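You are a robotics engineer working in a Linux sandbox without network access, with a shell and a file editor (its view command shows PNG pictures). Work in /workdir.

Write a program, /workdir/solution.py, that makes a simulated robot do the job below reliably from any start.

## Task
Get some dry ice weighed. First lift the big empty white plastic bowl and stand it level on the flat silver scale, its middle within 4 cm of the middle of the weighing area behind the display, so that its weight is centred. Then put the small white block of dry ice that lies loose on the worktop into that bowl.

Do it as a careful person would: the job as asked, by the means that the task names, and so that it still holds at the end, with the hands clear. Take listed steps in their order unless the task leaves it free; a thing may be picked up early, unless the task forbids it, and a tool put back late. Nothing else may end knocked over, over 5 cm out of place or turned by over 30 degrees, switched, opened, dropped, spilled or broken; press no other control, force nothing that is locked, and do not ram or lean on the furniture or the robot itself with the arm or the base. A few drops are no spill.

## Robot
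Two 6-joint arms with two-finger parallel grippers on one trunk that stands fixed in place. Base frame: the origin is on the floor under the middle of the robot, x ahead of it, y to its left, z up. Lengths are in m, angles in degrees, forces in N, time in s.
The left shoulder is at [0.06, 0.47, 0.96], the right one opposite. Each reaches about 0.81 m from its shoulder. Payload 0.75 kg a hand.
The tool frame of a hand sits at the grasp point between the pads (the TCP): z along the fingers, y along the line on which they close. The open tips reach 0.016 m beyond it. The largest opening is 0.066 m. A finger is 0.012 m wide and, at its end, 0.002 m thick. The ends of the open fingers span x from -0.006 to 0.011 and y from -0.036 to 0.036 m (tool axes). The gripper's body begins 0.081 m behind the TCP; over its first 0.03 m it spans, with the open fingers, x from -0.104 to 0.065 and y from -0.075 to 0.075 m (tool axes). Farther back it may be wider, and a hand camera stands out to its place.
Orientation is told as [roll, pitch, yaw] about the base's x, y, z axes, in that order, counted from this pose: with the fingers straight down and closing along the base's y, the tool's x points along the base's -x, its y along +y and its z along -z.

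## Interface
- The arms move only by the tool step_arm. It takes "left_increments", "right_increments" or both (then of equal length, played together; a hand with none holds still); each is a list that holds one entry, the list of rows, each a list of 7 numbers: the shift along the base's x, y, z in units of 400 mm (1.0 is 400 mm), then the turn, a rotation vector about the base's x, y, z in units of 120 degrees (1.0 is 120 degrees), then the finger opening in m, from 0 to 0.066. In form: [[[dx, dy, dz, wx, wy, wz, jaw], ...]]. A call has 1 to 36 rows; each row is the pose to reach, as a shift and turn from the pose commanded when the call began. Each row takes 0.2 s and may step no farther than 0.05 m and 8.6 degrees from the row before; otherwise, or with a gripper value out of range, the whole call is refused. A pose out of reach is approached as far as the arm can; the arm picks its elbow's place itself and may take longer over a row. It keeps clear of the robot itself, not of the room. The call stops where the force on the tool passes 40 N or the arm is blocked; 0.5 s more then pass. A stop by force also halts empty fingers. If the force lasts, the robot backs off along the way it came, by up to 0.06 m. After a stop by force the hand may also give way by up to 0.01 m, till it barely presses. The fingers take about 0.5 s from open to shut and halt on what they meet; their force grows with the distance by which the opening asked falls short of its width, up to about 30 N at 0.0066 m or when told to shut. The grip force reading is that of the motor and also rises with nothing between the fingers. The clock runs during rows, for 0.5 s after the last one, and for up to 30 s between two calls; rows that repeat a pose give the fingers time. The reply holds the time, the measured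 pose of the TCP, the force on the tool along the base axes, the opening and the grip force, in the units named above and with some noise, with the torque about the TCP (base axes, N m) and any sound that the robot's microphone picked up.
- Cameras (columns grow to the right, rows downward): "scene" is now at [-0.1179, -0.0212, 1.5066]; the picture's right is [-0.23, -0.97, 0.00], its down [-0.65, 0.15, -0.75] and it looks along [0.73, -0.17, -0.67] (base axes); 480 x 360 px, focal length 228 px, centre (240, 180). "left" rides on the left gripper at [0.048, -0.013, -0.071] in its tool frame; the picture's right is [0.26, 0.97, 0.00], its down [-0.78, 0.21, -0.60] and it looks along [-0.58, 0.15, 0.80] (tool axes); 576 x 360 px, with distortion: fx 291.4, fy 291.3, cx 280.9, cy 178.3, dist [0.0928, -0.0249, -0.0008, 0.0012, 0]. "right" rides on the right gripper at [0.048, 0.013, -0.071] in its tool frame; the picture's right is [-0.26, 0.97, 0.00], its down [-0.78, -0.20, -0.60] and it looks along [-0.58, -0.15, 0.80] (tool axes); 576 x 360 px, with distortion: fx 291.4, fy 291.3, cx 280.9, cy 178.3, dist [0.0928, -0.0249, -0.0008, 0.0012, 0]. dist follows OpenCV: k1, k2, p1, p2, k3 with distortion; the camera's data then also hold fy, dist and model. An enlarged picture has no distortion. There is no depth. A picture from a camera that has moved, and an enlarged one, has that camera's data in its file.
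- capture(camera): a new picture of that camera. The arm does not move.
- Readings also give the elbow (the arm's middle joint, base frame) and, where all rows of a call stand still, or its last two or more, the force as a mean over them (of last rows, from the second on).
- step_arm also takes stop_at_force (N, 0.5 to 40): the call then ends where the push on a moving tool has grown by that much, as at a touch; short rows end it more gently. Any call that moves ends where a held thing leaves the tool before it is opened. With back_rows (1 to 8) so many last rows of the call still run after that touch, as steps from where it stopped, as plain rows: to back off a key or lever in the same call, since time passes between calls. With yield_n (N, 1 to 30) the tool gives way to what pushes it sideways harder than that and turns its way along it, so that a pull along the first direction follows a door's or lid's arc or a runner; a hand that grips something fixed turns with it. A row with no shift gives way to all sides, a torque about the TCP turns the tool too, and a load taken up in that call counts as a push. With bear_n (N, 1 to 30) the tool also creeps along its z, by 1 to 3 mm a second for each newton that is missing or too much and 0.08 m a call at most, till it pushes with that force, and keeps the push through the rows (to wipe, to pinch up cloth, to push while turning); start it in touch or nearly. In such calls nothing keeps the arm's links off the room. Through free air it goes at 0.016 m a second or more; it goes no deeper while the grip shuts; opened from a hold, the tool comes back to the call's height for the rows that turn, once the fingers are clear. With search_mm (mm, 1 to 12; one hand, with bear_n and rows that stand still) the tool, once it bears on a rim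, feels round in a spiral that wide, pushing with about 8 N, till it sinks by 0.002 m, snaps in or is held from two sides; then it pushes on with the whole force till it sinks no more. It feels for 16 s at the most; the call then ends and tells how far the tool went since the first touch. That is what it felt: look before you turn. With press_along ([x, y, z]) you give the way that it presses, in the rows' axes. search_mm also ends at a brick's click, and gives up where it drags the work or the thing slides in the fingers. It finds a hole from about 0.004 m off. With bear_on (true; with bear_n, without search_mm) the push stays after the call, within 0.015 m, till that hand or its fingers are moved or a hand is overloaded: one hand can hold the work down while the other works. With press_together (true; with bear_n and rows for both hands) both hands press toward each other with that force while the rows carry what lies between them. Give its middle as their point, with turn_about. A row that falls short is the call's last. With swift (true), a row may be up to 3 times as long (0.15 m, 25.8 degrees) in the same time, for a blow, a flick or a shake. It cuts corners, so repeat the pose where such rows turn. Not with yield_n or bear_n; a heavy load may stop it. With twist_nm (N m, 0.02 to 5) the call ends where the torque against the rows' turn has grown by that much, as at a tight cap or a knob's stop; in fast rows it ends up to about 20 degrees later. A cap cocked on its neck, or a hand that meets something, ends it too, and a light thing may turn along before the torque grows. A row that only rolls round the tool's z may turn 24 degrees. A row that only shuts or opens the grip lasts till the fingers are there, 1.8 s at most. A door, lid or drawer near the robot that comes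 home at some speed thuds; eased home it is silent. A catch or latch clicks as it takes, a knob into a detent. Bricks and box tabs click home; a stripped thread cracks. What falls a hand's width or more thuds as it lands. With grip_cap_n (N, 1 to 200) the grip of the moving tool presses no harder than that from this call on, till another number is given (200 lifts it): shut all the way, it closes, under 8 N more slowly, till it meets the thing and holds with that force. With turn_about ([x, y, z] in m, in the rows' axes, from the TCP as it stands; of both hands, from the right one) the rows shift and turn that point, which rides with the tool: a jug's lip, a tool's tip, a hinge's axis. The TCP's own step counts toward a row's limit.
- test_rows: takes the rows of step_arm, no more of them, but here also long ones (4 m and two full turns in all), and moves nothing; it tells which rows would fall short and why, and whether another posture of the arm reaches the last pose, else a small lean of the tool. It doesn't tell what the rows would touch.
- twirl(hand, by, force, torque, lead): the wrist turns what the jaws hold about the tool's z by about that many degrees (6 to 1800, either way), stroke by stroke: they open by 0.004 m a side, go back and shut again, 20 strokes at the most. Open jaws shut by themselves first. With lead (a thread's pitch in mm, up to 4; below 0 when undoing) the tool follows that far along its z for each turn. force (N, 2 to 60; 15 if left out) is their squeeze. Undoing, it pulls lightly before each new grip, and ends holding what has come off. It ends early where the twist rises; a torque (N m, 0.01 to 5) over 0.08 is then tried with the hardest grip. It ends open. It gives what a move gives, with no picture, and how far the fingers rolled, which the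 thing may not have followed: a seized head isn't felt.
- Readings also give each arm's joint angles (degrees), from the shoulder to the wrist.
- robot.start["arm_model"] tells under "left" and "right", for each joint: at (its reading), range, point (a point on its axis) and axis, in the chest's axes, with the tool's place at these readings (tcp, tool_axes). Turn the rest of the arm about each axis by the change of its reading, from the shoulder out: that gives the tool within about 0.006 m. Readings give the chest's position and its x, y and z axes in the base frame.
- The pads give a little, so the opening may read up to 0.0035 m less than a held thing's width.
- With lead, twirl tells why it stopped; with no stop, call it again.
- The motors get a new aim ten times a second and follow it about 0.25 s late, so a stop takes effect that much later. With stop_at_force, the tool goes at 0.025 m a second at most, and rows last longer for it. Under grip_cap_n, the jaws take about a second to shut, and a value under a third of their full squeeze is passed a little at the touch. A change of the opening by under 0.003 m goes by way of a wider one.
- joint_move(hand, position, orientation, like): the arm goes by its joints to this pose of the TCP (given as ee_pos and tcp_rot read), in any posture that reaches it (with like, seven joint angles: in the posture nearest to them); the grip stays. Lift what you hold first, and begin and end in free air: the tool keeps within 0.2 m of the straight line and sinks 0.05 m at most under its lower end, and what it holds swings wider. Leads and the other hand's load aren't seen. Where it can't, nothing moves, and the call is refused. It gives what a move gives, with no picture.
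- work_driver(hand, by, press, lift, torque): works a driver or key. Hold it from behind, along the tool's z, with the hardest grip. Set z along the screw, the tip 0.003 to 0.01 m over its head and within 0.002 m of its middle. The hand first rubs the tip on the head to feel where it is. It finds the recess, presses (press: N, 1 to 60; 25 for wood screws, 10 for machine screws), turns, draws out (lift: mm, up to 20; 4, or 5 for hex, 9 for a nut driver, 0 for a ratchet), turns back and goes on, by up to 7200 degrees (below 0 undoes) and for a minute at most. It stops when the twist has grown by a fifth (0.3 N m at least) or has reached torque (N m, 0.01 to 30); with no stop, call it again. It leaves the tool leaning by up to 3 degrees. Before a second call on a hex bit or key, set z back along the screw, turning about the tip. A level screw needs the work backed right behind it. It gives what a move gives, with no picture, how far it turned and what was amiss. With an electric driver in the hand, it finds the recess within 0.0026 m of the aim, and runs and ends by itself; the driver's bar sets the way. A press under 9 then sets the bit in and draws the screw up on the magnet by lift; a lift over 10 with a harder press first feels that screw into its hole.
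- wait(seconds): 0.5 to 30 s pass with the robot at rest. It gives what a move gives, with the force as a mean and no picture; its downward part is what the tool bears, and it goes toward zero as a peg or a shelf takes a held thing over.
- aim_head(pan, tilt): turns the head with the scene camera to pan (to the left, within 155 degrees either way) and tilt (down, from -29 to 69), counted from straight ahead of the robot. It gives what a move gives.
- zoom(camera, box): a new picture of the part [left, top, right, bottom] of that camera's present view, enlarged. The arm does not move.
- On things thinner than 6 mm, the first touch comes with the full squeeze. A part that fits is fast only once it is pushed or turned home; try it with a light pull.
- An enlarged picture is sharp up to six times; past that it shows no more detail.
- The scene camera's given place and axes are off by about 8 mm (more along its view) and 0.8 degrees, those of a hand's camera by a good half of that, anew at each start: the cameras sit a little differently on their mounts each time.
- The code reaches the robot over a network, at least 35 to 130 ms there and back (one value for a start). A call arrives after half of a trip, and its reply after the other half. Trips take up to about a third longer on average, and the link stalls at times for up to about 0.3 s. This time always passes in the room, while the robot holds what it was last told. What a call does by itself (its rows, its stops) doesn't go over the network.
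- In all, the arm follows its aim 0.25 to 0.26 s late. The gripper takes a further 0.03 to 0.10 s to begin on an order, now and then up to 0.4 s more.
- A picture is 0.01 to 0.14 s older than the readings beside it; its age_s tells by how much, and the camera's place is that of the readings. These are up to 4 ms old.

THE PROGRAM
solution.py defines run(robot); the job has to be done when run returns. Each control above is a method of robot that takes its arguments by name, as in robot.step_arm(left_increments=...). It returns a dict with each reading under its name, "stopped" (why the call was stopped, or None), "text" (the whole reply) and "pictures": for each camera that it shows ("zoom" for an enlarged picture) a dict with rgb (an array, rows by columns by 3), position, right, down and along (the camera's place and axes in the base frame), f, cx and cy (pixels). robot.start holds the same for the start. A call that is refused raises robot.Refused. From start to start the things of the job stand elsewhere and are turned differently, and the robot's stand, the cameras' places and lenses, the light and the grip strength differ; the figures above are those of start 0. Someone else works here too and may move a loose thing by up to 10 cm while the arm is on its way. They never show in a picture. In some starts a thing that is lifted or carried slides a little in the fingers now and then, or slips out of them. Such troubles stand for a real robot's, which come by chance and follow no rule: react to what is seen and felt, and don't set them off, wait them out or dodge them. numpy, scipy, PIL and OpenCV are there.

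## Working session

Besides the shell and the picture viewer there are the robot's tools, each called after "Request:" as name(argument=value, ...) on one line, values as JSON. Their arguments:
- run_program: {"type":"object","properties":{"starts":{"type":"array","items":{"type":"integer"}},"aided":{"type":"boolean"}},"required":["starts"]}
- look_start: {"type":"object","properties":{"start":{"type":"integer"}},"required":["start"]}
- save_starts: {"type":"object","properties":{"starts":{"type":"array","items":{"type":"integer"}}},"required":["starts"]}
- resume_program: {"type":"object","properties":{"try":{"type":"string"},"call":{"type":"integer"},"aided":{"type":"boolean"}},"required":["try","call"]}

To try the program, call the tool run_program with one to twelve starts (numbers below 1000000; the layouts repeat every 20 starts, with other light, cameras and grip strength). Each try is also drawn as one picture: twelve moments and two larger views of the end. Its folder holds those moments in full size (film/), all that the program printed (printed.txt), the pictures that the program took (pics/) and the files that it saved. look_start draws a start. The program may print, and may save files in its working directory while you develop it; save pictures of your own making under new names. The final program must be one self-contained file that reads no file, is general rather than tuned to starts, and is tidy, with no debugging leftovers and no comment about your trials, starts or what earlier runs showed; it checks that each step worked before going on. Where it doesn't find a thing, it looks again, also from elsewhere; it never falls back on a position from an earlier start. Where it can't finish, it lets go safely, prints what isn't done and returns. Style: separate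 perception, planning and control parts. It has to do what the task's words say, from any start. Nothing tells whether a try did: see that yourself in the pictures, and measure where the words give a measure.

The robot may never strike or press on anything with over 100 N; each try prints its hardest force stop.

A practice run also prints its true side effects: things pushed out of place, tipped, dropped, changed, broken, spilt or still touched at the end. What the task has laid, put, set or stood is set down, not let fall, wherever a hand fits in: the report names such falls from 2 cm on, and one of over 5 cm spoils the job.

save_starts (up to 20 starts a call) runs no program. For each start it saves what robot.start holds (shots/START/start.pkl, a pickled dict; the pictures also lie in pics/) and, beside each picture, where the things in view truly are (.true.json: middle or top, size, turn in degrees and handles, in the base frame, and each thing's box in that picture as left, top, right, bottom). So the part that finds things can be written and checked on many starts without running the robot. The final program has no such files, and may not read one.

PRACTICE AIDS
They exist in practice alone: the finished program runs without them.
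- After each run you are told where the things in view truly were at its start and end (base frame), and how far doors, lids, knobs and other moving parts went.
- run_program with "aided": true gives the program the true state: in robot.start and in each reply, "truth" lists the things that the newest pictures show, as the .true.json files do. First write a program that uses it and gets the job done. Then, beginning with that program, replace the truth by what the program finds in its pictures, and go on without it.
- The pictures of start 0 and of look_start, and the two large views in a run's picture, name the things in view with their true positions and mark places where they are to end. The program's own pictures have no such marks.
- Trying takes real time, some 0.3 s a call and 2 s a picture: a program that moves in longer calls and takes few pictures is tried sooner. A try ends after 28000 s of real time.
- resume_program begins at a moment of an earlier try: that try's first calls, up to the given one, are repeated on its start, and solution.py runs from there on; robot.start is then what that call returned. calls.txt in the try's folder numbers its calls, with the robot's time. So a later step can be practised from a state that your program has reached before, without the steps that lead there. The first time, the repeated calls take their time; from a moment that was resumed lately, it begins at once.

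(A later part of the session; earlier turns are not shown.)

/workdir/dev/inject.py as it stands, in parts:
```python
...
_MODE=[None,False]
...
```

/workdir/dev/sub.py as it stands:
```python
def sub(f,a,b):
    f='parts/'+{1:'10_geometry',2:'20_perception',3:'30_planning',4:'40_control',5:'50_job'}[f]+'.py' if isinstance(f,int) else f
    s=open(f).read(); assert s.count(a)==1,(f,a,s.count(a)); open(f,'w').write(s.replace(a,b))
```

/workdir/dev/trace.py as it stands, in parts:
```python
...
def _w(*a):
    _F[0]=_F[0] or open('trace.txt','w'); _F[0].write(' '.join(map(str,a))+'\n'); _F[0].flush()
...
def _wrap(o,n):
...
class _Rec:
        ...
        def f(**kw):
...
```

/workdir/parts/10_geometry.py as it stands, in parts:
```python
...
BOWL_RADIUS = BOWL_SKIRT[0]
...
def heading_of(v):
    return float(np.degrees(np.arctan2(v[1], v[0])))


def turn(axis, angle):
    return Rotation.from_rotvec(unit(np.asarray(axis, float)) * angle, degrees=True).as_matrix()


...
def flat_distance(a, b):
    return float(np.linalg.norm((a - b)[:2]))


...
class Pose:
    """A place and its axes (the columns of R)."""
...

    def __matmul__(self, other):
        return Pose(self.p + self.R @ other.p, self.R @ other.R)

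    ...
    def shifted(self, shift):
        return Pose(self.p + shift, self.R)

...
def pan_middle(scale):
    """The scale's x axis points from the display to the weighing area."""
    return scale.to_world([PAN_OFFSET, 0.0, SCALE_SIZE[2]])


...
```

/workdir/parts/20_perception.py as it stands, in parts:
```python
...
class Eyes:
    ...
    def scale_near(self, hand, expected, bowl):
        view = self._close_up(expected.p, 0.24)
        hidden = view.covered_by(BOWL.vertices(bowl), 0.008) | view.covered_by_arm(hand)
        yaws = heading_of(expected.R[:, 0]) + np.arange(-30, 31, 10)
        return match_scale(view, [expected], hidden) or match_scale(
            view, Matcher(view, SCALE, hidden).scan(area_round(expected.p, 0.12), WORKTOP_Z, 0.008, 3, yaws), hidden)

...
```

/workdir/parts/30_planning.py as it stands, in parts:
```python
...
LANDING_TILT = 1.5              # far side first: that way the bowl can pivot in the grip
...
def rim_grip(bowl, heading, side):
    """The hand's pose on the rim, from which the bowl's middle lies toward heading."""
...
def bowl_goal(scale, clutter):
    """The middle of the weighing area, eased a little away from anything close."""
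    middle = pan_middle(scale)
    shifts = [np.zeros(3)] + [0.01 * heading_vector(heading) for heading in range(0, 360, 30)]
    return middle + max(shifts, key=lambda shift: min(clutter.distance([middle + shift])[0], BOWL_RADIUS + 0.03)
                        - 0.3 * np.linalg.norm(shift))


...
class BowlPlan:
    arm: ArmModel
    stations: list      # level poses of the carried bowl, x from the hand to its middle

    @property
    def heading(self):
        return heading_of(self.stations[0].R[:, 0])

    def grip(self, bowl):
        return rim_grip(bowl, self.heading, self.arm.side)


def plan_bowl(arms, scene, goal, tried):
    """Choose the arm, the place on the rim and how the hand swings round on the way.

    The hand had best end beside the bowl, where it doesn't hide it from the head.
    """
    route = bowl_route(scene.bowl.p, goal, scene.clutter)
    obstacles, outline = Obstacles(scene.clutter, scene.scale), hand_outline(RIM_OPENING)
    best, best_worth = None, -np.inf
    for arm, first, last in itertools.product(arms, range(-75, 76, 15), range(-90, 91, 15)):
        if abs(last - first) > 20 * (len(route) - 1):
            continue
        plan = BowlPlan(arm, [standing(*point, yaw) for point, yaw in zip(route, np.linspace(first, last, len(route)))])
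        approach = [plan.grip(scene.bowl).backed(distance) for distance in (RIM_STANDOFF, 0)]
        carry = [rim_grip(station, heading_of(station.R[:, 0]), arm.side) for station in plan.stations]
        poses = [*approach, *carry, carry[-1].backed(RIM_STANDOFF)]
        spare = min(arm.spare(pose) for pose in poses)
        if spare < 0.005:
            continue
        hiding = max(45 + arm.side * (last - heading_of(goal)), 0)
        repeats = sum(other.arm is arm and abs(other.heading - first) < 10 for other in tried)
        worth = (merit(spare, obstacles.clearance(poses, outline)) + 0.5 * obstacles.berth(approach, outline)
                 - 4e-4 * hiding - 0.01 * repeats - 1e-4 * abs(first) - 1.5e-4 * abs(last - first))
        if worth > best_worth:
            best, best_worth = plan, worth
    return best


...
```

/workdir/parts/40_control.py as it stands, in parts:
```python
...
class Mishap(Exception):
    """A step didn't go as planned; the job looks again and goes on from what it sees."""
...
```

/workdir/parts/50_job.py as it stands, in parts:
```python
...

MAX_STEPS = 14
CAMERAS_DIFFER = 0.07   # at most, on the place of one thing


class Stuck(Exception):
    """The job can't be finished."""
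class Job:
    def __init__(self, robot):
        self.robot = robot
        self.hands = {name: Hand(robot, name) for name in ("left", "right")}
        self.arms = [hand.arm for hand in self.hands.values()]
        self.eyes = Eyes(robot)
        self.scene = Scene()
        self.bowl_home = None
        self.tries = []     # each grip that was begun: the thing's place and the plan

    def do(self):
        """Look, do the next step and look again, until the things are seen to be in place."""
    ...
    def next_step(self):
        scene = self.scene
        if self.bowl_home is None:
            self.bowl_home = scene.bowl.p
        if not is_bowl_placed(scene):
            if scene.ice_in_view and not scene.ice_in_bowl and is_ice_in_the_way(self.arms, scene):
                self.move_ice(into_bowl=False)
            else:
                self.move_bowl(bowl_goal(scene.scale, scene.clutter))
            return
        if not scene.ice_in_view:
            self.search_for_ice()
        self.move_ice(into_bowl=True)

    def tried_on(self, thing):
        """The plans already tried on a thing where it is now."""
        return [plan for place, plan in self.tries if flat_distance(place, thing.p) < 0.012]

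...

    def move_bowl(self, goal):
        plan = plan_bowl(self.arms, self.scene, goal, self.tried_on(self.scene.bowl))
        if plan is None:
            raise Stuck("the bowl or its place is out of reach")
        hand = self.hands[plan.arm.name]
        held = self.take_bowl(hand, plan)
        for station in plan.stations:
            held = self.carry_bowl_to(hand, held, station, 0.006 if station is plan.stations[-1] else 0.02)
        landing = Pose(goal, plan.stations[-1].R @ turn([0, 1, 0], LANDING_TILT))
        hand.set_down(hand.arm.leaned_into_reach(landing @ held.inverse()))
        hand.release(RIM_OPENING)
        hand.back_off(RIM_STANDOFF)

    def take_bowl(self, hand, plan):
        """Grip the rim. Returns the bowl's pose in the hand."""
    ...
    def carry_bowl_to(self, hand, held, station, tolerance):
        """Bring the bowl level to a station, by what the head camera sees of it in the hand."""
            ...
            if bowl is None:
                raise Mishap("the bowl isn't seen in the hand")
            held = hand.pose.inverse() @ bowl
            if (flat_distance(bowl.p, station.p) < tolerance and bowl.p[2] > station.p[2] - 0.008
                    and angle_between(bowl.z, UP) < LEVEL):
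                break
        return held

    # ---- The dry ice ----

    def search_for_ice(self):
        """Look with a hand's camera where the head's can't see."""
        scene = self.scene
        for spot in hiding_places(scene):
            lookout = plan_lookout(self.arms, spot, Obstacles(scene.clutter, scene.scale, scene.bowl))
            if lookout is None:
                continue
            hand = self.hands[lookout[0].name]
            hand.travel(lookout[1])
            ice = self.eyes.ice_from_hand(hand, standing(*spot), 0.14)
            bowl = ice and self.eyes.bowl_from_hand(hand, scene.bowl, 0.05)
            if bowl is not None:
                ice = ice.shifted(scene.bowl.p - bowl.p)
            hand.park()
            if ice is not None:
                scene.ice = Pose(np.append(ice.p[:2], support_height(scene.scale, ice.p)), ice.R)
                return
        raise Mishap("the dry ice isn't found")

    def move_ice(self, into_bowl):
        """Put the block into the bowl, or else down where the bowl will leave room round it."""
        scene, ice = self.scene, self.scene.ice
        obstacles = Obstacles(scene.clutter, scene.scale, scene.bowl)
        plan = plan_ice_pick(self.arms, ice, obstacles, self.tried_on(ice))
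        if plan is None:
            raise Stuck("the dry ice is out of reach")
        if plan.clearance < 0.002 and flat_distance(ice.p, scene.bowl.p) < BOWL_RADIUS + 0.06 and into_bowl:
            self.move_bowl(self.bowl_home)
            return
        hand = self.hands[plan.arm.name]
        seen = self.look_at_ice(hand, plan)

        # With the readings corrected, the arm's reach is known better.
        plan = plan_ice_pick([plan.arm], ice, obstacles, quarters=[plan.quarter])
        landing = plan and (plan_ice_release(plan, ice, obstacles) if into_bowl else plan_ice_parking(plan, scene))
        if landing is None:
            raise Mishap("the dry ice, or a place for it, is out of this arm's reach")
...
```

```bash
cd /workdir && cp -r parts parts_v3 && cat dev/trace.py && cat dev/build.sh dev/binj.sh && ls dev && cat dev/inj*.py 2>/dev/null
```

```text
# ---- development wrapper (not part of the final program) ----
import pickle as _pk, traceback as _tb, builtins as _b
_LOG=[]; _F=[None]
def _w(*a):
    _F[0]=_F[0] or open('trace.txt','w'); _F[0].write(' '.join(map(str,a))+'\n'); _F[0].flush()
def print(*a): _w('PRINT',*a); _b.print(*a)
def _fmt(x):
    if isinstance(x,Pose): return f"P({(x.p*1000).round().astype(int).tolist()} yaw {heading_of(x.R[:,0]):.0f} tilt {angle_between(x.z,UP):.1f})"
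    if isinstance(x,Sighting): return f"S({_fmt(x.pose)} seen {x.seen:.2f} sup {x.support:.2f})"
    if isinstance(x,IcePlan): return f"IcePlan({x.arm.name} q{x.quarter} p{x.pitch} r{x.roll} cl {x.clearance*1000:.0f})"
    if isinstance(x,BowlPlan): return f"BowlPlan({x.arm.name} {[_fmt(s) for s in (x.stations[0],x.stations[-1])]} n{len(x.stations)})"
    if isinstance(x,Landing): return f'Landing({_fmt(x.release)} yaw {x.yaw})'
    if isinstance(x,(tuple,list)): return '('+', '.join(map(_fmt,x))+')'
    if isinstance(x,(View,ArmModel)): return ''
    return str(x)
_TAG=['']
def _wrap(o,n):
    f=o[n] if isinstance(o,dict) else getattr(o,n)
    def g(*a,**k):
        old=_TAG[0]; _TAG[0]=n
        try: r=f(*a,**k)
        finally: _TAG[0]=old
        if r is not None or n in('held_bowl','bowl_from_hand','ice_from_hand','_find_scale','_find_loose_ice','bowl_near','ice_near'): _w('  ',n,_fmt(r))
        return r
    if isinstance(o,dict): o[n]=g
    else: setattr(o,n,g)
for _n in('match_bowl','match_ice','plan_bowl','plan_ice_pick','plan_ice_release','plan_ice_parking','plan_lookout','is_ice_in_the_way'): _wrap(globals(),_n)
for _n in('_find_bowl','_find_scale','_find_loose_ice','held_bowl','bowl_near','ice_near','bowl_from_hand','ice_from_hand'): _wrap(Eyes,_n)
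for _n in('set_down','grasp','release','back_off','park','travel','let_go','fly'): _wrap(Hand,_n)
class _Rec:
    def __init__(s,r): s.r=r; s.start=r.start; s.Refused=r.Refused; s.read=dict(r.start); s.n=0
    def __getattr__(s,n):
        def f(**kw):
            s.n+=1
            o=getattr(s.r,n)(**kw); s.read.update({k:v for k,v in o.items() if k not in('pictures','text','truth')})
            for c,p in o['pictures'].items():
                _LOG.append(dict(tag=_TAG[0],n=s.n,cam=kw.get('camera'),kind=c,pic={k:(cv2.imencode('.png',v)[1] if k=='rgb' else v) for k,v in p.items()},read={k:v for k,v in s.read.items() if k not in('pictures','text','truth','arm_model')},truth=o.get('truth')))
                _w(s.n,'pic',len(_LOG)-1,c,_TAG[0])
            if n=='step_arm':
                h='left' if 'left_increments' in kw else 'right'; T={t['name']:t for t in o.get('truth') or []}
                w=lambda n:(T[n]['centre'],T[n]['tilt']) if n in T else ''
                _w(s.n,_TAG[0],h[0],o['clock'],o[h+'_ee_pos'],o[h+'_tcp_rot'],'F',o[h+'_contact_force'],'w',o[h+'_width'],o[h+'_grasp_force'],w('cooling bowl'),w('dry ice lump'),(o['stopped'] or '')[:90],*[(k,o[k]) for k in o if not k.startswith(('left_','right_')) and 'joints allow' not in k and not k.startswith(('stopped','stops')) and k not in('stopped','text','clock','pictures','truth','chest position','chest axes','head pan, tilt')])
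                if 'out of reach' in o['text']: _w('TEXT',o['text'][:600])
            return o
        return f
_run=run
def run(robot):
    try: _run(_Rec(robot))
    except Exception: print(_tb.format_exc())
    finally: _pk.dump(_LOG,open('log.pkl','wb'))
#!/bin/sh
cd /workdir
if [ "$1" = final ]; then cat parts/[1-5]0_* > solution.py; else cat parts/[1-5]0_* dev/trace.py > solution.py; fi
python -c "import solution"
#!/bin/sh
cd /workdir; cat parts/[1-5]0_* dev/trace.py > solution.py; sed "s/__MODES__/$1/" dev/inject.py >> solution.py; python -c "import solution"
base.py
binj.sh
build.sh
collect.py
data.py
e1.py
e2.py
e3.py
e4.py
grip.py
inject.py
kin.py
m.py
mont.py
moves.py
p.py
prof.py
replay.py
sub.py
t.py
t1.py
t10.py
t11.py
t12.py
t13.py
t14.py
t15.py
t16.py
t17.py
t18.py
t19.py
t2.py
t20.py
t21.py
t22.py
t23.py
t24.py
t25.py
t26.py
t27.py
t28.py
t29.py
t3.py
t4.py
t5.py
t6.py
t7.py
t8.py
t9.py
trace.py
v.py
v1.py

# ---- fault injection (development only) ----
import os as _os, re as _re
_MODES=__MODES__
class _Inj:
    """Opens the jaw once while a thing is carried."""
    def __init__(s,r,mode): s.r=r; s.start=r.start; s.Refused=r.Refused; s.mode=mode; s.done=False; s.pos={}; s.grip=None; s.hold=None
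    def __getattr__(s,n): return getattr(s.r,n)
    def step_arm(s,**kw):
        h='left' if 'left_increments' in kw else 'right'; rows=kw[h+'_increments'][0]; hand=_JOB[0].hands[h]
        kind,dist=s.mode[:2]
        what=_WHAT[0]
        if not s.done and hand.holds_something and kind==what:
            if s.grip is None: s.grip=hand.pose.p
            for j,r in enumerate(rows):
                if np.linalg.norm(hand.aim.p+np.array(r[:3])*.4-s.grip)>dist and len(kw)==1:
                    s.done=True; _w('INJECT drop',kind,'row',j)
                    a=hand.aim; new=[list(x) for x in rows[:j+1]]
                    op=list(rows[j]); op[6]=.05; new+=[op]*3
                    if kind=='bowl':
                        for k in (1,2,3): up=list(op); up[:3]=(np.array(op[:3])-.012*k*hand.pose.z/.4).tolist(); new.append(up)
                    sh=list(new[-1]); sh[6]=0; new+=[sh]*3
                    o=s.r.step_arm(**{h+'_increments':[new[:36]]}); o['stopped']='injected: the held thing left the tool'
                    return o
        return s.r.step_arm(**kw)
_JOB=[None]; _WHAT=['']
_init=Job.__init__
def _i(self,robot): _JOB[0]=self; _init(self,robot)
Job.__init__=_i
def _tagged(n,what):
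    f=getattr(Job,n)
    def g(self,*a,**k):
        _WHAT[0]=what if k.get('into_bowl',True) else 'park'
        m=_MODE[0]
        if m[0]=='stale '+_WHAT[0] and not _MODE[1]:
            _MODE[1]=True; sc=self.scene; setattr(sc,what,getattr(sc,what).shifted(np.array([m[1],m[2],0]))); _w('INJECT stale',m)
        return f(self,*a,**k)
    setattr(Job,n,g)
_tagged('move_bowl','bowl'); _tagged('move_ice','ice')
_MODE=[None,False]
def run(robot):
    T={t['name']:t for t in robot.start['truth']}; b=T['cooling bowl']['centre']
    m=_re.search(r'start(\d+)',_os.getcwd()); k=int(m[1]) if m else int(robot.start['pictures']['scene']['rgb'].sum())
    _MODE[0]=_MODES[k%len(_MODES)]; print('mode',_MODE[0],_os.getcwd())
    try: _run(_Inj(_Rec(robot),_MODE[0]))
    except Exception: print(_tb.format_exc())
    finally: _pk.dump(_LOG,open('log.pkl','wb'))
```

```bash
cd /workdir && cat dev/sub.py && diff -r parts parts_v3 && echo same
```

```text
def sub(f,a,b):
    f='parts/'+{1:'10_geometry',2:'20_perception',3:'30_planning',4:'40_control',5:'50_job'}[f]+'.py' if isinstance(f,int) else f
    s=open(f).read(); assert s.count(a)==1,(f,a,s.count(a)); open(f,'w').write(s.replace(a,b))
same
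```

```bash
cd /workdir && cat > /tmp/e.py <<'EOF'
import sys; sys.path.insert(0,'dev')
from sub import sub
sub(3,'''def plan_bowl(arms, scene, goal, tried):''','''def plan_bowl(arms, scene, goal, tried=(), headings=range(-75, 76, 15)):''')
sub(3,'''itertools.product(arms, range(-75, 76, 15), range(-90, 91, 15)):''','''itertools.product(arms, headings, range(-90, 91, 15)):''')
sub(5,'''    def move_bowl(self, goal):
        plan = plan_bowl(self.arms, self.scene, goal, self.tried_on(self.scene.bowl))
        if plan is None:
            raise Stuck("the bowl or its place is out of reach")
        hand = self.hands[plan.arm.name]
        held = self.take_bowl(hand, plan)
        for station in plan.stations:
            held = self.carry_bowl_to(hand, held, station, 0.006 if station is plan.stations[-1] else 0.02)
        landing = Pose(goal, plan.stations[-1].R @ turn([0, 1, 0], LANDING_TILT))
''','''    def move_bowl(self, onto_scale):
        """Stand the bowl on the scale, or else back where it was at first."""
        scene = self.scene
        goal = bowl_goal(scene.scale, scene.clutter) if onto_scale else self.bowl_home
        plan = plan_bowl(self.arms, scene, goal, self.tried_on(scene.bowl))
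        if plan is None:
            raise Stuck("the bowl or its place is out of reach")
        hand = self.hands[plan.arm.name]
        held = self.take_bowl(hand, plan)
        stations = plan.stations
        while stations:
            station, *stations = stations
            held = self.carry_bowl_to(hand, held, station, 0.02 if stations else 0.006)
            if onto_scale and flat_distance(station.p, goal) > BOWL_RADIUS and self.has_scale_moved(hand, held):
                goal = bowl_goal(scene.scale, scene.clutter)
                plan = plan_bowl([hand.arm], replace(scene, bowl=station), goal, headings=[station.yaw])
                if plan is None:
                    raise Mishap("the scale has been moved out of this grip's reach")
                stations = plan.stations[1:]
        landing = Pose(goal, plan.stations[-1].R @ turn([0, 1, 0], LANDING_TILT))
''')
sub(5,'''    # ---- The dry ice ----

    def search_for_ice(self):
        """Look with a hand's camera where the head's can't see."""
        scene = self.scene
''','''    def has_scale_moved(self, hand, held):
        """If so, the scene gets its new place."""
        scale = self.eyes.scale_near(hand, self.scene.scale, hand.pose @ held)
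        moved = scale is not None and flat_distance(pan_middle(scale), pan_middle(self.scene.scale)) > 0.02
        if moved:
            self.scene.scale = scale
        return moved

    # ---- The dry ice ----

    def search_for_ice(self):
        """Look with a hand's camera where the head's can't see."""
        scene = self.scene
''')
sub(5,'''                self.move_bowl(bowl_goal(scene.scale, scene.clutter))
''','''                self.move_bowl(onto_scale=True)
''')
sub(5,'''            self.move_bowl(self.bowl_home)
''','''            self.move_bowl(onto_scale=False)
''')
sub(5,'''        raise Mishap("the dry ice isn't found")
''','''        self.vain_searches += 1
        raise (Stuck if self.vain_searches >= MAX_SEARCHES else Mishap)("the dry ice isn't found")
''')
sub(5,'''MAX_STEPS = 14
''','''MAX_STEPS = 14
MAX_SEARCHES = 3
''')
sub(5,'''        self.tries = []     # each grip that was begun: the thing's place and the plan
''','''        self.tries = []     # each grip that was begun: the thing's place and the plan
        self.vain_searches = 0
''')
sub(1,'''    def __matmul__(self, other):''','''    @property
    def yaw(self):
        return heading_of(self.R[:, 0])

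    def __matmul__(self, other):''')
sub(2,'''heading_of(expected.R[:, 0]) + np.arange''','''expected.yaw + np.arange''')
sub(3,'''        return heading_of(self.stations[0].R[:, 0])''','''        return self.stations[0].yaw''')
sub(3,'''rim_grip(station, heading_of(station.R[:, 0]), arm.side)''','''rim_grip(station, station.yaw, arm.side)''')
sub('dev/trace.py',"""'bowl_from_hand','ice_from_hand'): _wrap(Eyes,_n)""","""'bowl_from_hand','ice_from_hand','scale_near'): _wrap(Eyes,_n)""")
sub('dev/inject.py','''        return f(self,*a,**k)
''','''        if m[0]=='stale scale' and n=='move_bowl' and not _MODE[1]:
            _MODE[1]=True; sc=self.scene; sc.scale=sc.scale.shifted(np.array([m[1],m[2],0])); _w('INJECT stale',m)
        return f(self,*a,**k)
''')
EOF
python /tmp/e.py && dev/binj.sh "[('stale scale',-0.05,0.07),('stale scale',0.0,-0.08),('stale bowl',-0.05,0.06),('stale ice',0.05,0.06),('ice',0.2),('ice',0.25)]" && grep -n "heading_of" parts/*.py
```

```text
parts/10_geometry.py:56:def heading_of(v):
parts/10_geometry.py:90:        return heading_of(self.R[:, 0])
parts/30_planning.py:46:        m = (turn(UP, heading_of(span)) @ turn([0, 1, 0], slope)).T @ pose.R
parts/30_planning.py:201:        hiding = max(45 + arm.side * (last - heading_of(goal)), 0)
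```

Request:
run_program(starts=[66,67,68,69,70,71], aided=true)

```text
start 66: the program ran to its end; ended at 93 s after 81 calls; force stops 0; side effects: none; picture: runs/013_start66/film.png
truly, at the start (base frame, m): cooling bowl middle [0.508, -0.281, 0.935], turned -90.0 degrees; digital scale pan top [0.451, -0.022, 0.919], turned 0.0 degrees; dry ice lump middle [0.499, 0.215, 0.911], turned 17.0 degrees; hotplate power switch middle [0.628, -0.204, 1.101], turned to -11.0 degrees (shut -11.0, open 11.0); glass stopper middle [0.604, -0.097, 1.075], turned 110.0 degrees; digital scale tare button middle [0.506, -0.126, 0.919], slid to -0.0 (shut 0.0, open 0.002); joint clip middle [0.608, -0.096, 1.071], turned 110.0 degrees; digital scale middle [0.451, -0.04, 0.91], turned 0.0 degrees; left hotplate cord middle [0.519, -0.183, 0.891]; side-arm flask middle [0.522, -0.457, 0.978], turned -102.0 degrees; round flask middle [0.603, -0.092, 0.994], turned 110.0 degrees; left hotplate plug middle [0.318, -0.095, 0.786], turned -90.0 degrees; left hotplate stirrer middle [0.68, -0.286, 1.124], turned -83.0 degrees; glass stopper middle [0.566, 0.771, 1.026], turned -90.0 degrees; cork ring middle [0.493, -0.46, 0.915], turned -90.0 degrees; pink jack knob middle [0.656, -0.287, 0.991], turned to -0.9 degrees (shut 0.0, open 360.0)
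truly, at the end (base frame, m): cooling bowl middle [0.443, -0.021, 0.955], turned -48.0 degrees; digital scale pan top [0.451, -0.022, 0.919], turned 0.0 degrees; dry ice lump middle [0.436, -0.02, 0.934], turned 94.0 degrees; glass stopper middle [0.501, -0.433, 1.042], turned -102.0 degrees; joint clip middle [0.497, -0.433, 1.039], turned -102.0 degrees; glass stopper middle [0.487, -0.557, 1.004], turned -156.0 degrees; side-arm flask middle [0.522, -0.457, 0.978], turned -102.0 degrees; stir dial middle [0.566, -0.351, 1.134], turned to 0.0 degrees (shut 0.0, open 270.0); heat dial middle [0.558, -0.284, 1.134], turned to 0.0 degrees (shut 0.0, open 270.0); side-arm flask middle [0.498, -0.573, 0.947], turned -156.0 degrees; cork ring middle [0.493, -0.46, 0.915], turned -90.0 degrees; cork ring middle [0.469, -0.594, 0.915], turned -90.0 degrees; flask stopcock middle [0.516, -0.551, 0.937], turned to 0.0 degrees (shut 0.0, open 90.0); flask stopcock middle [0.56, -0.475, 0.948], turned to 0.0 degrees (shut 0.0, open 90.0); heat dial middle [0.57, -0.645, 1.08], turned to 0.0 degrees (shut 0.0, open 270.0); nitrogen valve middle [0.307, 0.41, 0.752], turned to 0.0 degrees (shut 0.0, open 180.0)
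truly, parts that move: hotplate power switch turns from -11 (shut) to 11 (open) degrees: -11 at the start, -11 to -11 on the way, -11 at the end; digital scale tare button slides from 0 (shut) to 2 (open) mm: -0 at the start, -0 to -0 on the way, -0 at the end; pink jack knob turns from 0 (shut) to 360 (open) degrees: -0.9 at the start, -0.9 to -0.9 on the way, -0.9 at the end; nitrogen valve turns from 0 (shut) to 180 (open) degrees: 0 at the start, 0 to 0 on the way, 0 at the end; flask stopcock turns from 0 (shut) to 90 (open) degrees: 0 at the start, 0 to 0 on the way, 0 at the end; heat dial turns from 0 (shut) to 270 (open) degrees: 0 at the start, 0 to 0 on the way, 0 at the end; water valve turns from 0 (shut) to 180 (open) degrees: 0 at the start, 0 to 0 on the way, 0 at the end; stir dial turns from 0 (shut) to 270 (open) degrees: 0 at the start, 0 to 0 on the way, 0 at the end
mode ('stale scale', -0.05, 0.07) /workdir/runs/013_start66
Done: the bowl stands centred on the scale, with the dry ice in it.

start 67: the program ran to its end; ended at 97 s after 81 calls; force stops 0; side effects: none; picture: runs/013_start67/film.png
truly, at the start (base frame, m): cooling bowl middle [0.508, -0.281, 0.935], turned -90.0 degrees; digital scale pan top [0.451, -0.022, 0.919], turned 0.0 degrees; dry ice lump middle [0.491, 0.205, 0.911], turned 78.0 degrees; digital scale middle [0.451, -0.04, 0.91], turned 0.0 degrees; digital scale tare button middle [0.506, -0.126, 0.919], slid to -0.0 (shut 0.0, open 0.002); glass stopper middle [0.501, -0.433, 1.042], turned -102.0 degrees; glass stopper middle [0.604, -0.098, 1.075], turned 110.0 degrees; joint clip middle [0.608, -0.096, 1.071], turned 110.0 degrees; left hotplate cord middle [0.519, -0.183, 0.891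]; round flask middle [0.603, -0.092, 0.994], turned 110.0 degrees; left hotplate plug middle [0.318, -0.095, 0.786], turned -90.0 degrees; side-arm flask middle [0.522, -0.457, 0.978], turned -102.0 degrees; left hotplate stirrer middle [0.68, -0.286, 1.124], turned -83.0 degrees; pink jack knob middle [0.656, -0.288, 0.991], turned to -0.9 degrees (shut 0.0, open 360.0); cork ring middle [0.493, -0.461, 0.915], turned -90.0 degrees; cork ring middle [0.603, -0.09, 0.915], turned -90.0 degrees
truly, at the end (base frame, m): cooling bowl middle [0.442, -0.018, 0.955], turned -44.0 degrees; digital scale pan top [0.451, -0.022, 0.919], turned 0.0 degrees; dry ice lump middle [0.427, -0.018, 0.935], turned -21.0 degrees; glass stopper middle [0.501, -0.433, 1.042], turned -102.0 degrees; joint clip middle [0.497, -0.433, 1.039], turned -102.0 degrees; glass stopper middle [0.487, -0.557, 1.004], turned -156.0 degrees; side-arm flask middle [0.522, -0.457, 0.978], turned -102.0 degrees; stir dial middle [0.566, -0.351, 1.134], turned to 0.0 degrees (shut 0.0, open 270.0); heat dial middle [0.558, -0.284, 1.134], turned to 0.0 degrees (shut 0.0, open 270.0); side-arm flask middle [0.498, -0.573, 0.947], turned -156.0 degrees; cork ring middle [0.493, -0.461, 0.915], turned -90.0 degrees; cork ring middle [0.469, -0.594, 0.915], turned -90.0 degrees; flask stopcock middle [0.516, -0.551, 0.937], turned to 0.0 degrees (shut 0.0, open 90.0); flask stopcock middle [0.559, -0.475, 0.948], turned to 0.0 degrees (shut 0.0, open 90.0); heat dial middle [0.57, -0.645, 1.08], turned to 0.0 degrees (shut 0.0, open 270.0); nitrogen valve middle [0.307, 0.41, 0.752], turned to 0.0 degrees (shut 0.0, open 180.0)
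truly, parts that move: digital scale tare button slides from 0 (shut) to 2 (open) mm: -0 at the start, -0 to -0 on the way, -0 at the end; pink jack knob turns from 0 (shut) to 360 (open) degrees: -0.9 at the start, -0.9 to -0.9 on the way, -0.9 at the end; flask stopcock turns from 0 (shut) to 90 (open) degrees: 0 at the start, 0 to 0 on the way, 0 at the end; nitrogen valve turns from 0 (shut) to 180 (open) degrees: 0 at the start, 0 to 0 on the way, 0 at the end; stir dial turns from 0 (shut) to 270 (open) degrees: 0 at the start, 0 to 0 on the way, 0 at the end; heat dial turns from 0 (shut) to 270 (open) degrees: 0 at the start, 0 to 0 on the way, 0 at the end; heat dial turns from 0 (shut) to 270 (open) degrees: 0 at the start, 0 to 0 on the way, 0 at the end; heat dial turns from 0 (shut) to 270 (open) degrees: 0 at the start, 0 to 0 on the way, 0 at the end
mode ('stale scale', 0.0, -0.08) /workdir/runs/013_start67
Done: the bowl stands centred on the scale, with the dry ice in it.

start 68: the program ran to its end; ended at 134 s after 99 calls; force stops 0; side effects: none; picture: runs/013_start68/film.png
truly, at the start (base frame, m): cooling bowl middle [0.408, -0.281, 0.935], turned -90.0 degrees; digital scale pan top [0.351, -0.022, 0.919], turned 0.0 degrees; dry ice lump middle [0.474, 0.05, 0.911], turned -103.0 degrees; heat dial middle [0.458, -0.284, 1.134], turned to 0.0 degrees (shut 0.0, open 270.0); stir dial middle [0.466, -0.351, 1.134], turned to 0.0 degrees (shut 0.0, open 270.0); glass stopper middle [0.401, -0.433, 1.042], turned -102.0 degrees; joint clip middle [0.397, -0.433, 1.039], turned -102.0 degrees; side-arm flask middle [0.422, -0.457, 0.978], turned -102.0 degrees; left hotplate stirrer middle [0.58, -0.286, 1.124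], turned -83.0 degrees; glass stopper middle [0.504, -0.098, 1.075], turned 110.0 degrees; cork ring middle [0.393, -0.461, 0.915], turned -90.0 degrees; glass stopper middle [0.387, -0.557, 1.004], turned -156.0 degrees; pink jack knob middle [0.556, -0.288, 0.991], turned to -0.9 degrees (shut 0.0, open 360.0); digital scale tare button middle [0.406, -0.126, 0.919], slid to -0.0 (shut 0.0, open 0.002); left hotplate cord middle [0.419, -0.183, 0.891]; flask stopcock middle [0.459, -0.475, 0.948], turned to 0.0 degrees (shut 0.0, open 90.0)
truly, at the end (base frame, m): cooling bowl middle [0.341, -0.023, 0.955], turned -43.0 degrees; digital scale pan top [0.351, -0.022, 0.919], turned 0.0 degrees; dry ice lump middle [0.341, -0.022, 0.934], turned -129.0 degrees; glass stopper middle [0.401, -0.433, 1.042], turned -102.0 degrees; joint clip middle [0.397, -0.433, 1.039], turned -102.0 degrees; glass stopper middle [0.387, -0.557, 1.004], turned -156.0 degrees; stir dial middle [0.466, -0.351, 1.134], turned to 0.0 degrees (shut 0.0, open 270.0); side-arm flask middle [0.422, -0.457, 0.978], turned -102.0 degrees; heat dial middle [0.458, -0.284, 1.134], turned to 0.0 degrees (shut 0.0, open 270.0); side-arm flask middle [0.398, -0.573, 0.947], turned -156.0 degrees; cork ring middle [0.393, -0.461, 0.915], turned -90.0 degrees; flask stopcock middle [0.416, -0.551, 0.937], turned to 0.0 degrees (shut 0.0, open 90.0); flask stopcock middle [0.459, -0.475, 0.948], turned to 0.0 degrees (shut 0.0, open 90.0); cork ring middle [0.369, -0.594, 0.915], turned -90.0 degrees; heat dial middle [0.47, -0.645, 1.08], turned to 0.0 degrees (shut 0.0, open 270.0); hotplate power switch middle [0.551, -0.577, 1.047], turned to -11.0 degrees (shut -11.0, open 11.0)
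truly, parts that move: heat dial turns from 0 (shut) to 270 (open) degrees: 0 at the start, 0 to 0 on the way, 0 at the end; stir dial turns from 0 (shut) to 270 (open) degrees: 0 at the start, 0 to 0 on the way, 0 at the end; pink jack knob turns from 0 (shut) to 360 (open) degrees: -0.9 at the start, -0.9 to -0.9 on the way, -0.9 at the end; digital scale tare button slides from 0 (shut) to 2 (open) mm: -0 at the start, -0 to -0 on the way, -0 at the end; flask stopcock turns from 0 (shut) to 90 (open) degrees: 0 at the start, 0 to 0 on the way, 0 at the end; stir dial turns from 0 (shut) to 270 (open) degrees: 0 at the start, 0 to 0 on the way, 0 at the end; heat dial turns from 0 (shut) to 270 (open) degrees: 0 at the start, 0 to 0 on the way, 0 at the end; flask stopcock turns from 0 (shut) to 90 (open) degrees: 0 at the start, 0 to 0 on the way, 0 at the end
mode ('stale bowl', -0.05, 0.06) /workdir/runs/013_start68
Looking again, since the bowl isn't where it was.
Done: the bowl stands centred on the scale, with the dry ice in it.

start 69: the program ran to its end; ended at 100 s after 88 calls; force stops 0; side effects: none; picture: runs/013_start69/film.png
truly, at the start (base frame, m): cooling bowl middle [0.458, -0.231, 0.935], turned -90.0 degrees; digital scale pan top [0.401, 0.028, 0.919], turned 0.0 degrees; dry ice lump middle [0.475, 0.251, 0.911], turned 165.0 degrees; glass stopper middle [0.451, -0.383, 1.042], turned -102.0 degrees; joint clip middle [0.447, -0.383, 1.039], turned -102.0 degrees; digital scale middle [0.401, 0.01, 0.91], turned 0.0 degrees; glass stopper middle [0.554, -0.048, 1.075], turned 110.0 degrees; digital scale tare button middle [0.456, -0.076, 0.919], slid to -0.0 (shut 0.0, open 0.002); joint clip middle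 [0.558, -0.046, 1.071], turned 110.0 degrees; left hotplate cord middle [0.469, -0.133, 0.891]; side-arm flask middle [0.472, -0.407, 0.978], turned -102.0 degrees; left hotplate stirrer middle [0.63, -0.236, 1.124], turned -83.0 degrees; round flask middle [0.553, -0.042, 0.994], turned 110.0 degrees; pink jack knob middle [0.606, -0.238, 0.991], turned to -0.9 degrees (shut 0.0, open 360.0); cork ring middle [0.443, -0.411, 0.915], turned -90.0 degrees; jack crossbar middle [0.617, -0.236, 0.991], slid to -0.0 (shut -0.2, open 0.2)
truly, at the end (base frame, m): cooling bowl middle [0.386, 0.024, 0.955], turned -47.0 degrees; digital scale pan top [0.401, 0.028, 0.919], turned 0.0 degrees; dry ice lump middle [0.399, 0.016, 0.934], turned 127.0 degrees; glass stopper middle [0.451, -0.383, 1.042], turned -102.0 degrees; joint clip middle [0.447, -0.383, 1.039], turned -102.0 degrees; glass stopper middle [0.437, -0.507, 1.004], turned -156.0 degrees; side-arm flask middle [0.472, -0.407, 0.978], turned -102.0 degrees; side-arm flask middle [0.448, -0.523, 0.947], turned -156.0 degrees; stir dial middle [0.516, -0.301, 1.134], turned to 0.0 degrees (shut 0.0, open 270.0); cork ring middle [0.443, -0.411, 0.915], turned -90.0 degrees; cork ring middle [0.419, -0.544, 0.915], turned -90.0 degrees; heat dial middle [0.508, -0.234, 1.134], turned to 0.0 degrees (shut 0.0, open 270.0); flask stopcock middle [0.466, -0.501, 0.937], turned to 0.0 degrees (shut 0.0, open 90.0); heat dial middle [0.52, -0.595, 1.08], turned to 0.0 degrees (shut 0.0, open 270.0); flask stopcock middle [0.509, -0.425, 0.948], turned to 0.0 degrees (shut 0.0, open 90.0); stir dial middle [0.518, -0.663, 1.08], turned to 0.0 degrees (shut 0.0, open 270.0)
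truly, parts that move: digital scale tare button slides from 0 (shut) to 2 (open) mm: -0 at the start, -0 to -0 on the way, -0 at the end; pink jack knob turns from 0 (shut) to 360 (open) degrees: -0.9 at the start, -0.9 to -0.9 on the way, -0.9 at the end; jack crossbar slides from -200 (shut) to 200 (open) mm: -0 at the start, -0 to -0 on the way, -0 at the end; flask stopcock turns from 0 (shut) to 90 (open) degrees: 0 at the start, 0 to 0 on the way, 0 at the end; heat dial turns from 0 (shut) to 270 (open) degrees: 0 at the start, 0 to 0 on the way, 0 at the end; nitrogen valve turns from 0 (shut) to 180 (open) degrees: 0 at the start, 0 to 0 on the way, 0 at the end; gold jack knob turns from 0 (shut) to 360 (open) degrees: -0.9 at the start, -0.9 to -0.9 on the way, -0.9 at the end; stir dial turns from 0 (shut) to 270 (open) degrees: 0 at the start, 0 to 0 on the way, 0 at the end
mode ('stale ice', 0.05, 0.06) /workdir/runs/013_start69
Looking again, since the hand's camera doesn't find the dry ice.
Done: the bowl stands centred on the scale, with the dry ice in it.

start 70: the program ran to its end; ended at 107 s after 84 calls; force stops 0; side effects: none; picture: runs/013_start70/film.png
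truly, at the start (base frame, m): cooling bowl middle [0.508, -0.231, 0.935], turned -90.0 degrees; digital scale pan top [0.451, 0.028, 0.919], turned 0.0 degrees; dry ice lump middle [0.587, 0.101, 0.911], turned 99.0 degrees; heat dial middle [0.558, -0.234, 1.134], turned to 0.0 degrees (shut 0.0, open 270.0); glass stopper middle [0.501, -0.383, 1.042], turned -102.0 degrees; joint clip middle [0.497, -0.383, 1.039], turned -102.0 degrees; digital scale tare button middle [0.506, -0.076, 0.919], slid to -0.0 (shut 0.0, open 0.002); side-arm flask middle [0.522, -0.407, 0.978], turned -102.0 degrees; left hotplate cord middle [0.519, -0.133, 0.891]; glass stopper middle [0.604, -0.047, 1.075], turned 110.0 degrees; digital scale middle [0.451, 0.01, 0.91], turned 0.0 degrees; joint clip middle [0.608, -0.046, 1.071], turned 110.0 degrees; cork ring middle [0.493, -0.41, 0.915], turned -90.0 degrees; glass stopper middle [0.487, -0.507, 1.004], turned -156.0 degrees; left hotplate plug middle [0.318, -0.045, 0.786], turned -90.0 degrees; left hotplate stirrer middle [0.68, -0.236, 1.124], turned -83.0 degrees
truly, at the end (base frame, m): cooling bowl middle [0.446, 0.032, 0.955], turned -46.0 degrees; digital scale pan top [0.451, 0.028, 0.919], turned 0.0 degrees; dry ice lump middle [0.449, 0.041, 0.934], turned -135.0 degrees; glass stopper middle [0.501, -0.383, 1.042], turned -102.0 degrees; joint clip middle [0.497, -0.383, 1.039], turned -102.0 degrees; glass stopper middle [0.487, -0.507, 1.004], turned -156.0 degrees; side-arm flask middle [0.522, -0.407, 0.978], turned -102.0 degrees; side-arm flask middle [0.498, -0.523, 0.947], turned -156.0 degrees; stir dial middle [0.566, -0.301, 1.134], turned to 0.0 degrees (shut 0.0, open 270.0); cork ring middle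 [0.469, -0.544, 0.915], turned -90.0 degrees; cork ring middle [0.493, -0.41, 0.915], turned -90.0 degrees; flask stopcock middle [0.516, -0.501, 0.937], turned to 0.0 degrees (shut 0.0, open 90.0); heat dial middle [0.57, -0.595, 1.08], turned to 0.0 degrees (shut 0.0, open 270.0); heat dial middle [0.558, -0.234, 1.134], turned to 0.0 degrees (shut 0.0, open 270.0); flask stopcock middle [0.56, -0.425, 0.948], turned to 0.0 degrees (shut 0.0, open 90.0); stir dial middle [0.568, -0.663, 1.08], turned to 0.0 degrees (shut 0.0, open 270.0)
truly, parts that move: heat dial turns from 0 (shut) to 270 (open) degrees: 0 at the start, 0 to 0 on the way, 0 at the end; digital scale tare button slides from 0 (shut) to 2 (open) mm: -0 at the start, -0 to -0 on the way, -0 at the end; flask stopcock turns from 0 (shut) to 90 (open) degrees: 0 at the start, 0 to 0 on the way, 0 at the end; heat dial turns from 0 (shut) to 270 (open) degrees: 0 at the start, 0 to 0 on the way, 0 at the end; heat dial turns from 0 (shut) to 270 (open) degrees: 0 at the start, 0 to 0 on the way, 0 at the end; nitrogen valve turns from 0 (shut) to 180 (open) degrees: 0 at the start, 0 to 0 on the way, 0 at the end; stir dial turns from 0 (shut) to 270 (open) degrees: 0 at the start, 0 to 0 on the way, 0 at the end; stir dial turns from 0 (shut) to 270 (open) degrees: 0 at the start, 0 to 0 on the way, 0 at the end
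mode ('ice', 0.2) /workdir/runs/013_start70
Looking again, since the left hand lost its hold.
Done: the bowl stands centred on the scale, with the dry ice in it.

start 71: the program ran to its end; ended at 139 s after 121 calls; force stops 0; side effects: none; picture: runs/013_start71/film.png
truly, at the start (base frame, m): cooling bowl middle [0.408, -0.081, 0.935], turned -90.0 degrees; digital scale pan top [0.351, 0.178, 0.919], turned 0.0 degrees; dry ice lump middle [0.493, 0.289, 0.911], turned -14.0 degrees; heat dial middle [0.47, -0.445, 1.08], turned to 0.0 degrees (shut 0.0, open 270.0); stir dial middle [0.468, -0.513, 1.08], turned to 0.0 degrees (shut 0.0, open 270.0); glass stopper middle [0.387, -0.357, 1.004], turned -156.0 degrees; glass stopper middle [0.504, 0.103, 1.075], turned 110.0 degrees; joint clip middle [0.508, 0.104, 1.071], turned 110.0 degrees; side-arm flask middle [0.398, -0.373, 0.947], turned -156.0 degrees; digital scale middle [0.351, 0.16, 0.91], turned 0.0 degrees; cork ring middle [0.369, -0.394, 0.915], turned -90.0 degrees; gold jack knob middle [0.495, -0.455, 0.964], turned to -0.9 degrees (shut 0.0, open 360.0); flask stopcock middle [0.416, -0.351, 0.937], turned to 0.0 degrees (shut 0.0, open 90.0); digital scale tare button middle [0.406, 0.074, 0.919], slid to -0.0 (shut 0.0, open 0.002); round flask middle [0.503, 0.108, 0.994], turned 110.0 degrees; glass stopper middle [0.401, -0.233, 1.042], turned -102.0 degrees
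truly, at the end (base frame, m): cooling bowl middle [0.349, 0.183, 0.955], turned -96.0 degrees; digital scale pan top [0.351, 0.178, 0.919], turned 0.0 degrees; dry ice lump middle [0.347, 0.197, 0.934], turned -54.0 degrees; glass stopper middle [0.387, -0.357, 1.004], turned -156.0 degrees; heat dial middle [0.47, -0.445, 1.08], turned to 0.0 degrees (shut 0.0, open 270.0); stir dial middle [0.468, -0.513, 1.08], turned to 0.0 degrees (shut 0.0, open 270.0); side-arm flask middle [0.398, -0.373, 0.947], turned -156.0 degrees; cork ring middle [0.369, -0.394, 0.915], turned -90.0 degrees; joint clip middle [0.397, -0.233, 1.039], turned -102.0 degrees; glass stopper middle [0.401, -0.233, 1.042], turned -102.0 degrees; flask stopcock middle [0.416, -0.351, 0.937], turned to 0.0 degrees (shut 0.0, open 90.0); side-arm flask middle [0.422, -0.257, 0.978], turned -102.0 degrees; gold jack knob middle [0.495, -0.455, 0.964], turned to -0.9 degrees (shut 0.0, open 360.0); jack crossbar middle [0.507, -0.456, 0.964], slid to -0.0 (shut -0.2, open 0.2); cork ring middle [0.393, -0.26, 0.915], turned -90.0 degrees; red wash bottle cap middle [0.462, -0.72, 1.046], turned -132.0 degrees
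truly, parts that move: heat dial turns from 0 (shut) to 270 (open) degrees: 0 at the start, 0 to 0 on the way, 0 at the end; stir dial turns from 0 (shut) to 270 (open) degrees: 0 at the start, 0 to 0 on the way, 0 at the end; gold jack knob turns from 0 (shut) to 360 (open) degrees: -0.9 at the start, -0.9 to -0.9 on the way, -0.9 at the end; flask stopcock turns from 0 (shut) to 90 (open) degrees: 0 at the start, 0 to 0 on the way, 0 at the end; digital scale tare button slides from 0 (shut) to 2 (open) mm: -0 at the start, -0 to -0 on the way, -0 at the end; jack crossbar slides from -200 (shut) to 200 (open) mm: -0 at the start, -0 to -0 on the way, -0 at the end; gold jack platform slides from -52 (shut) to 108 (open) mm: -0 at the start, -0 to -0 on the way, -0 at the end; stir dial turns from 0 (shut) to 270 (open) degrees: 0 at the start, 0 to 0 on the way, 0 at the end
mode ('ice', 0.25) /workdir/runs/013_start71
Looking again, since the left hand lost its hold.
Done: the bowl stands centred on the scale, with the dry ice in it.
```

```bash
cd /workdir && for s in 66 67 70 71; do echo == $s; grep -E "INJECT|scale_near|plan_bowl|PRINT|plan_ice_pick|plan_lookout|_find_loose" runs/013_start$s/trace.txt | grep -v " pic " | cut -c1-200; done
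```

```text
== 66
PRINT mode ('stale scale', -0.05, 0.07) /workdir/runs/013_start66
   _find_loose_ice P([501, 210, 900] yaw 15 tilt 0.0)
   plan_ice_pick IcePlan(left q0 p0 r0 cl 31)
   plan_ice_pick IcePlan(left q0 p0 r0 cl 31)
INJECT stale ('stale scale', -0.05, 0.07)
   plan_bowl BowlPlan(right ['P([495, -289, 939] yaw 0 tilt 0.0)', 'P([396, 42, 939] yaw 60 tilt 0.0)'] n9)
   scale_near P([445, -46, 900] yaw 89 tilt 0.0)
   plan_bowl BowlPlan(right ['P([495, -289, 939] yaw 0 tilt 0.0)', 'P([435, -28, 939] yaw 45 tilt 0.0)'] n7)
   scale_near P([445, -46, 900] yaw 89 tilt 0.0)
   scale_near P([445, -46, 900] yaw 89 tilt 0.0)
   scale_near P([445, -46, 900] yaw 88 tilt 0.0)
   _find_loose_ice P([501, 210, 900] yaw 15 tilt 0.0)
   plan_ice_pick IcePlan(left q0 p0 r0 cl 31)
   plan_ice_pick IcePlan(left q0 p0 r0 cl 31)
PRINT Done: the bowl stands centred on the scale, with the dry ice in it.
== 67
PRINT mode ('stale scale', 0.0, -0.08) /workdir/runs/013_start67
   _find_loose_ice P([495, 197, 900] yaw 77 tilt 0.0)
   plan_ice_pick IcePlan(left q2 p0 r0 cl 31)
   plan_ice_pick IcePlan(left q2 p-7 r0 cl 31)
INJECT stale ('stale scale', 0.0, -0.08)
   plan_bowl BowlPlan(right ['P([507, -293, 939] yaw 0 tilt 0.0)', 'P([442, -111, 939] yaw 30 tilt 0.0)'] n6)
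   scale_near P([452, -49, 900] yaw 90 tilt 0.0)
   plan_bowl BowlPlan(right ['P([507, -293, 939] yaw 0 tilt 0.0)', 'P([447, -23, 939] yaw 45 tilt 0.0)'] n7)
   scale_near P([451, -49, 900] yaw 90 tilt 0.0)
   scale_near P([451, -50, 900] yaw 90 tilt 0.0)
   scale_near P([451, -49, 900] yaw 89 tilt 0.0)
   _find_loose_ice P([495, 197, 900] yaw 77 tilt 0.0)
   plan_ice_pick IcePlan(left q2 p-7 r0 cl 31)
   plan_ice_pick IcePlan(left q2 p-7 r0 cl 31)
PRINT Done: the bowl stands centred on the scale, with the dry ice in it.
== 70
PRINT mode ('ice', 0.2) /workdir/runs/013_start70
   _find_loose_ice P([581, 115, 900] yaw 99 tilt 0.0)
   plan_ice_pick IcePlan(left q3 p-35 r-8 cl 25)
   plan_ice_pick IcePlan(left q2 p-49 r0 cl 11)
   plan_ice_pick IcePlan(left q3 p-35 r-8 cl 25)
   plan_ice_pick IcePlan(left q3 p-35 r-8 cl 25)
   _find_loose_ice P([560, 229, 900] yaw 95 tilt 0.0)
   plan_ice_pick IcePlan(left q2 p-21 r0 cl 27)
   plan_ice_pick IcePlan(left q2 p-21 r0 cl 27)
   plan_bowl BowlPlan(right ['P([506, -217, 939] yaw 0 tilt 0.0)', 'P([437, 41, 939] yaw 45 tilt 0.0)'] n7)
   scale_near P([447, 23, 900] yaw 91 tilt 0.0)
   scale_near P([447, 23, 900] yaw 91 tilt 0.0)
   scale_near P([447, 24, 900] yaw 91 tilt 0.0)
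   scale_near P([447, 24, 900] yaw 90 tilt 0.0)
   _find_loose_ice P([560, 229, 900] yaw 98 tilt 0.0)
   plan_ice_pick IcePlan(left q2 p-21 r0 cl 29)
   plan_ice_pick IcePlan(left q2 p-21 r0 cl 29)
INJECT drop ice row 21
PRINT Looking again, since the left hand lost its hold.
PRINT Done: the bowl stands centred on the scale, with the dry ice in it.
== 71
PRINT mode ('ice', 0.25) /workdir/runs/013_start71
   _find_loose_ice P([510, 286, 900] yaw -16 tilt 0.0)
   plan_ice_pick IcePlan(left q0 p-28 r0 cl 25)
   plan_ice_pick IcePlan(left q1 p-7 r0 cl 12)
   plan_ice_pick IcePlan(left q0 p-28 r0 cl 25)
   plan_ice_pick IcePlan(left q0 p-28 r0 cl 25)
   _find_loose_ice P([492, 371, 900] yaw -16 tilt 0.0)
   plan_ice_pick IcePlan(left q0 p-28 r0 cl 27)
   plan_ice_pick IcePlan(left q0 p-28 r0 cl 27)
   plan_bowl BowlPlan(left ['P([416, -86, 939] yaw -30 tilt 0.0)', 'P([356, 181, 939] yaw -30 tilt 0.0)'] n7)
   scale_near P([361, 159, 900] yaw 89 tilt 0.0)
   scale_near P([295, 241, 900] yaw 89 tilt 0.0)
   plan_bowl BowlPlan(left ['P([326, 39, 939] yaw -30 tilt 0.0)', 'P([295, 259, 939] yaw -30 tilt 0.0)'] n5)
   _find_loose_ice P([492, 372, 900] yaw 162 tilt 0.0)
   plan_ice_pick IcePlan(left q2 p-21 r-8 cl 25)
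   plan_ice_pick IcePlan(left q2 p-28 r0 cl 27)
   plan_bowl BowlPlan(left ['P([306, 263, 939] yaw -15 tilt 0.0)', 'P([356, 182, 939] yaw -15 tilt 0.0)'] n5)
   _find_loose_ice P([492, 371, 900] yaw -16 tilt 0.0)
   plan_ice_pick IcePlan(left q0 p-28 r0 cl 27)
   plan_ice_pick IcePlan(left q0 p-28 r0 cl 27)
INJECT drop ice row 22
PRINT Looking again, since the left hand lost its hold.
PRINT Done: the bowl stands centred on the scale, with the dry ice in it.
```

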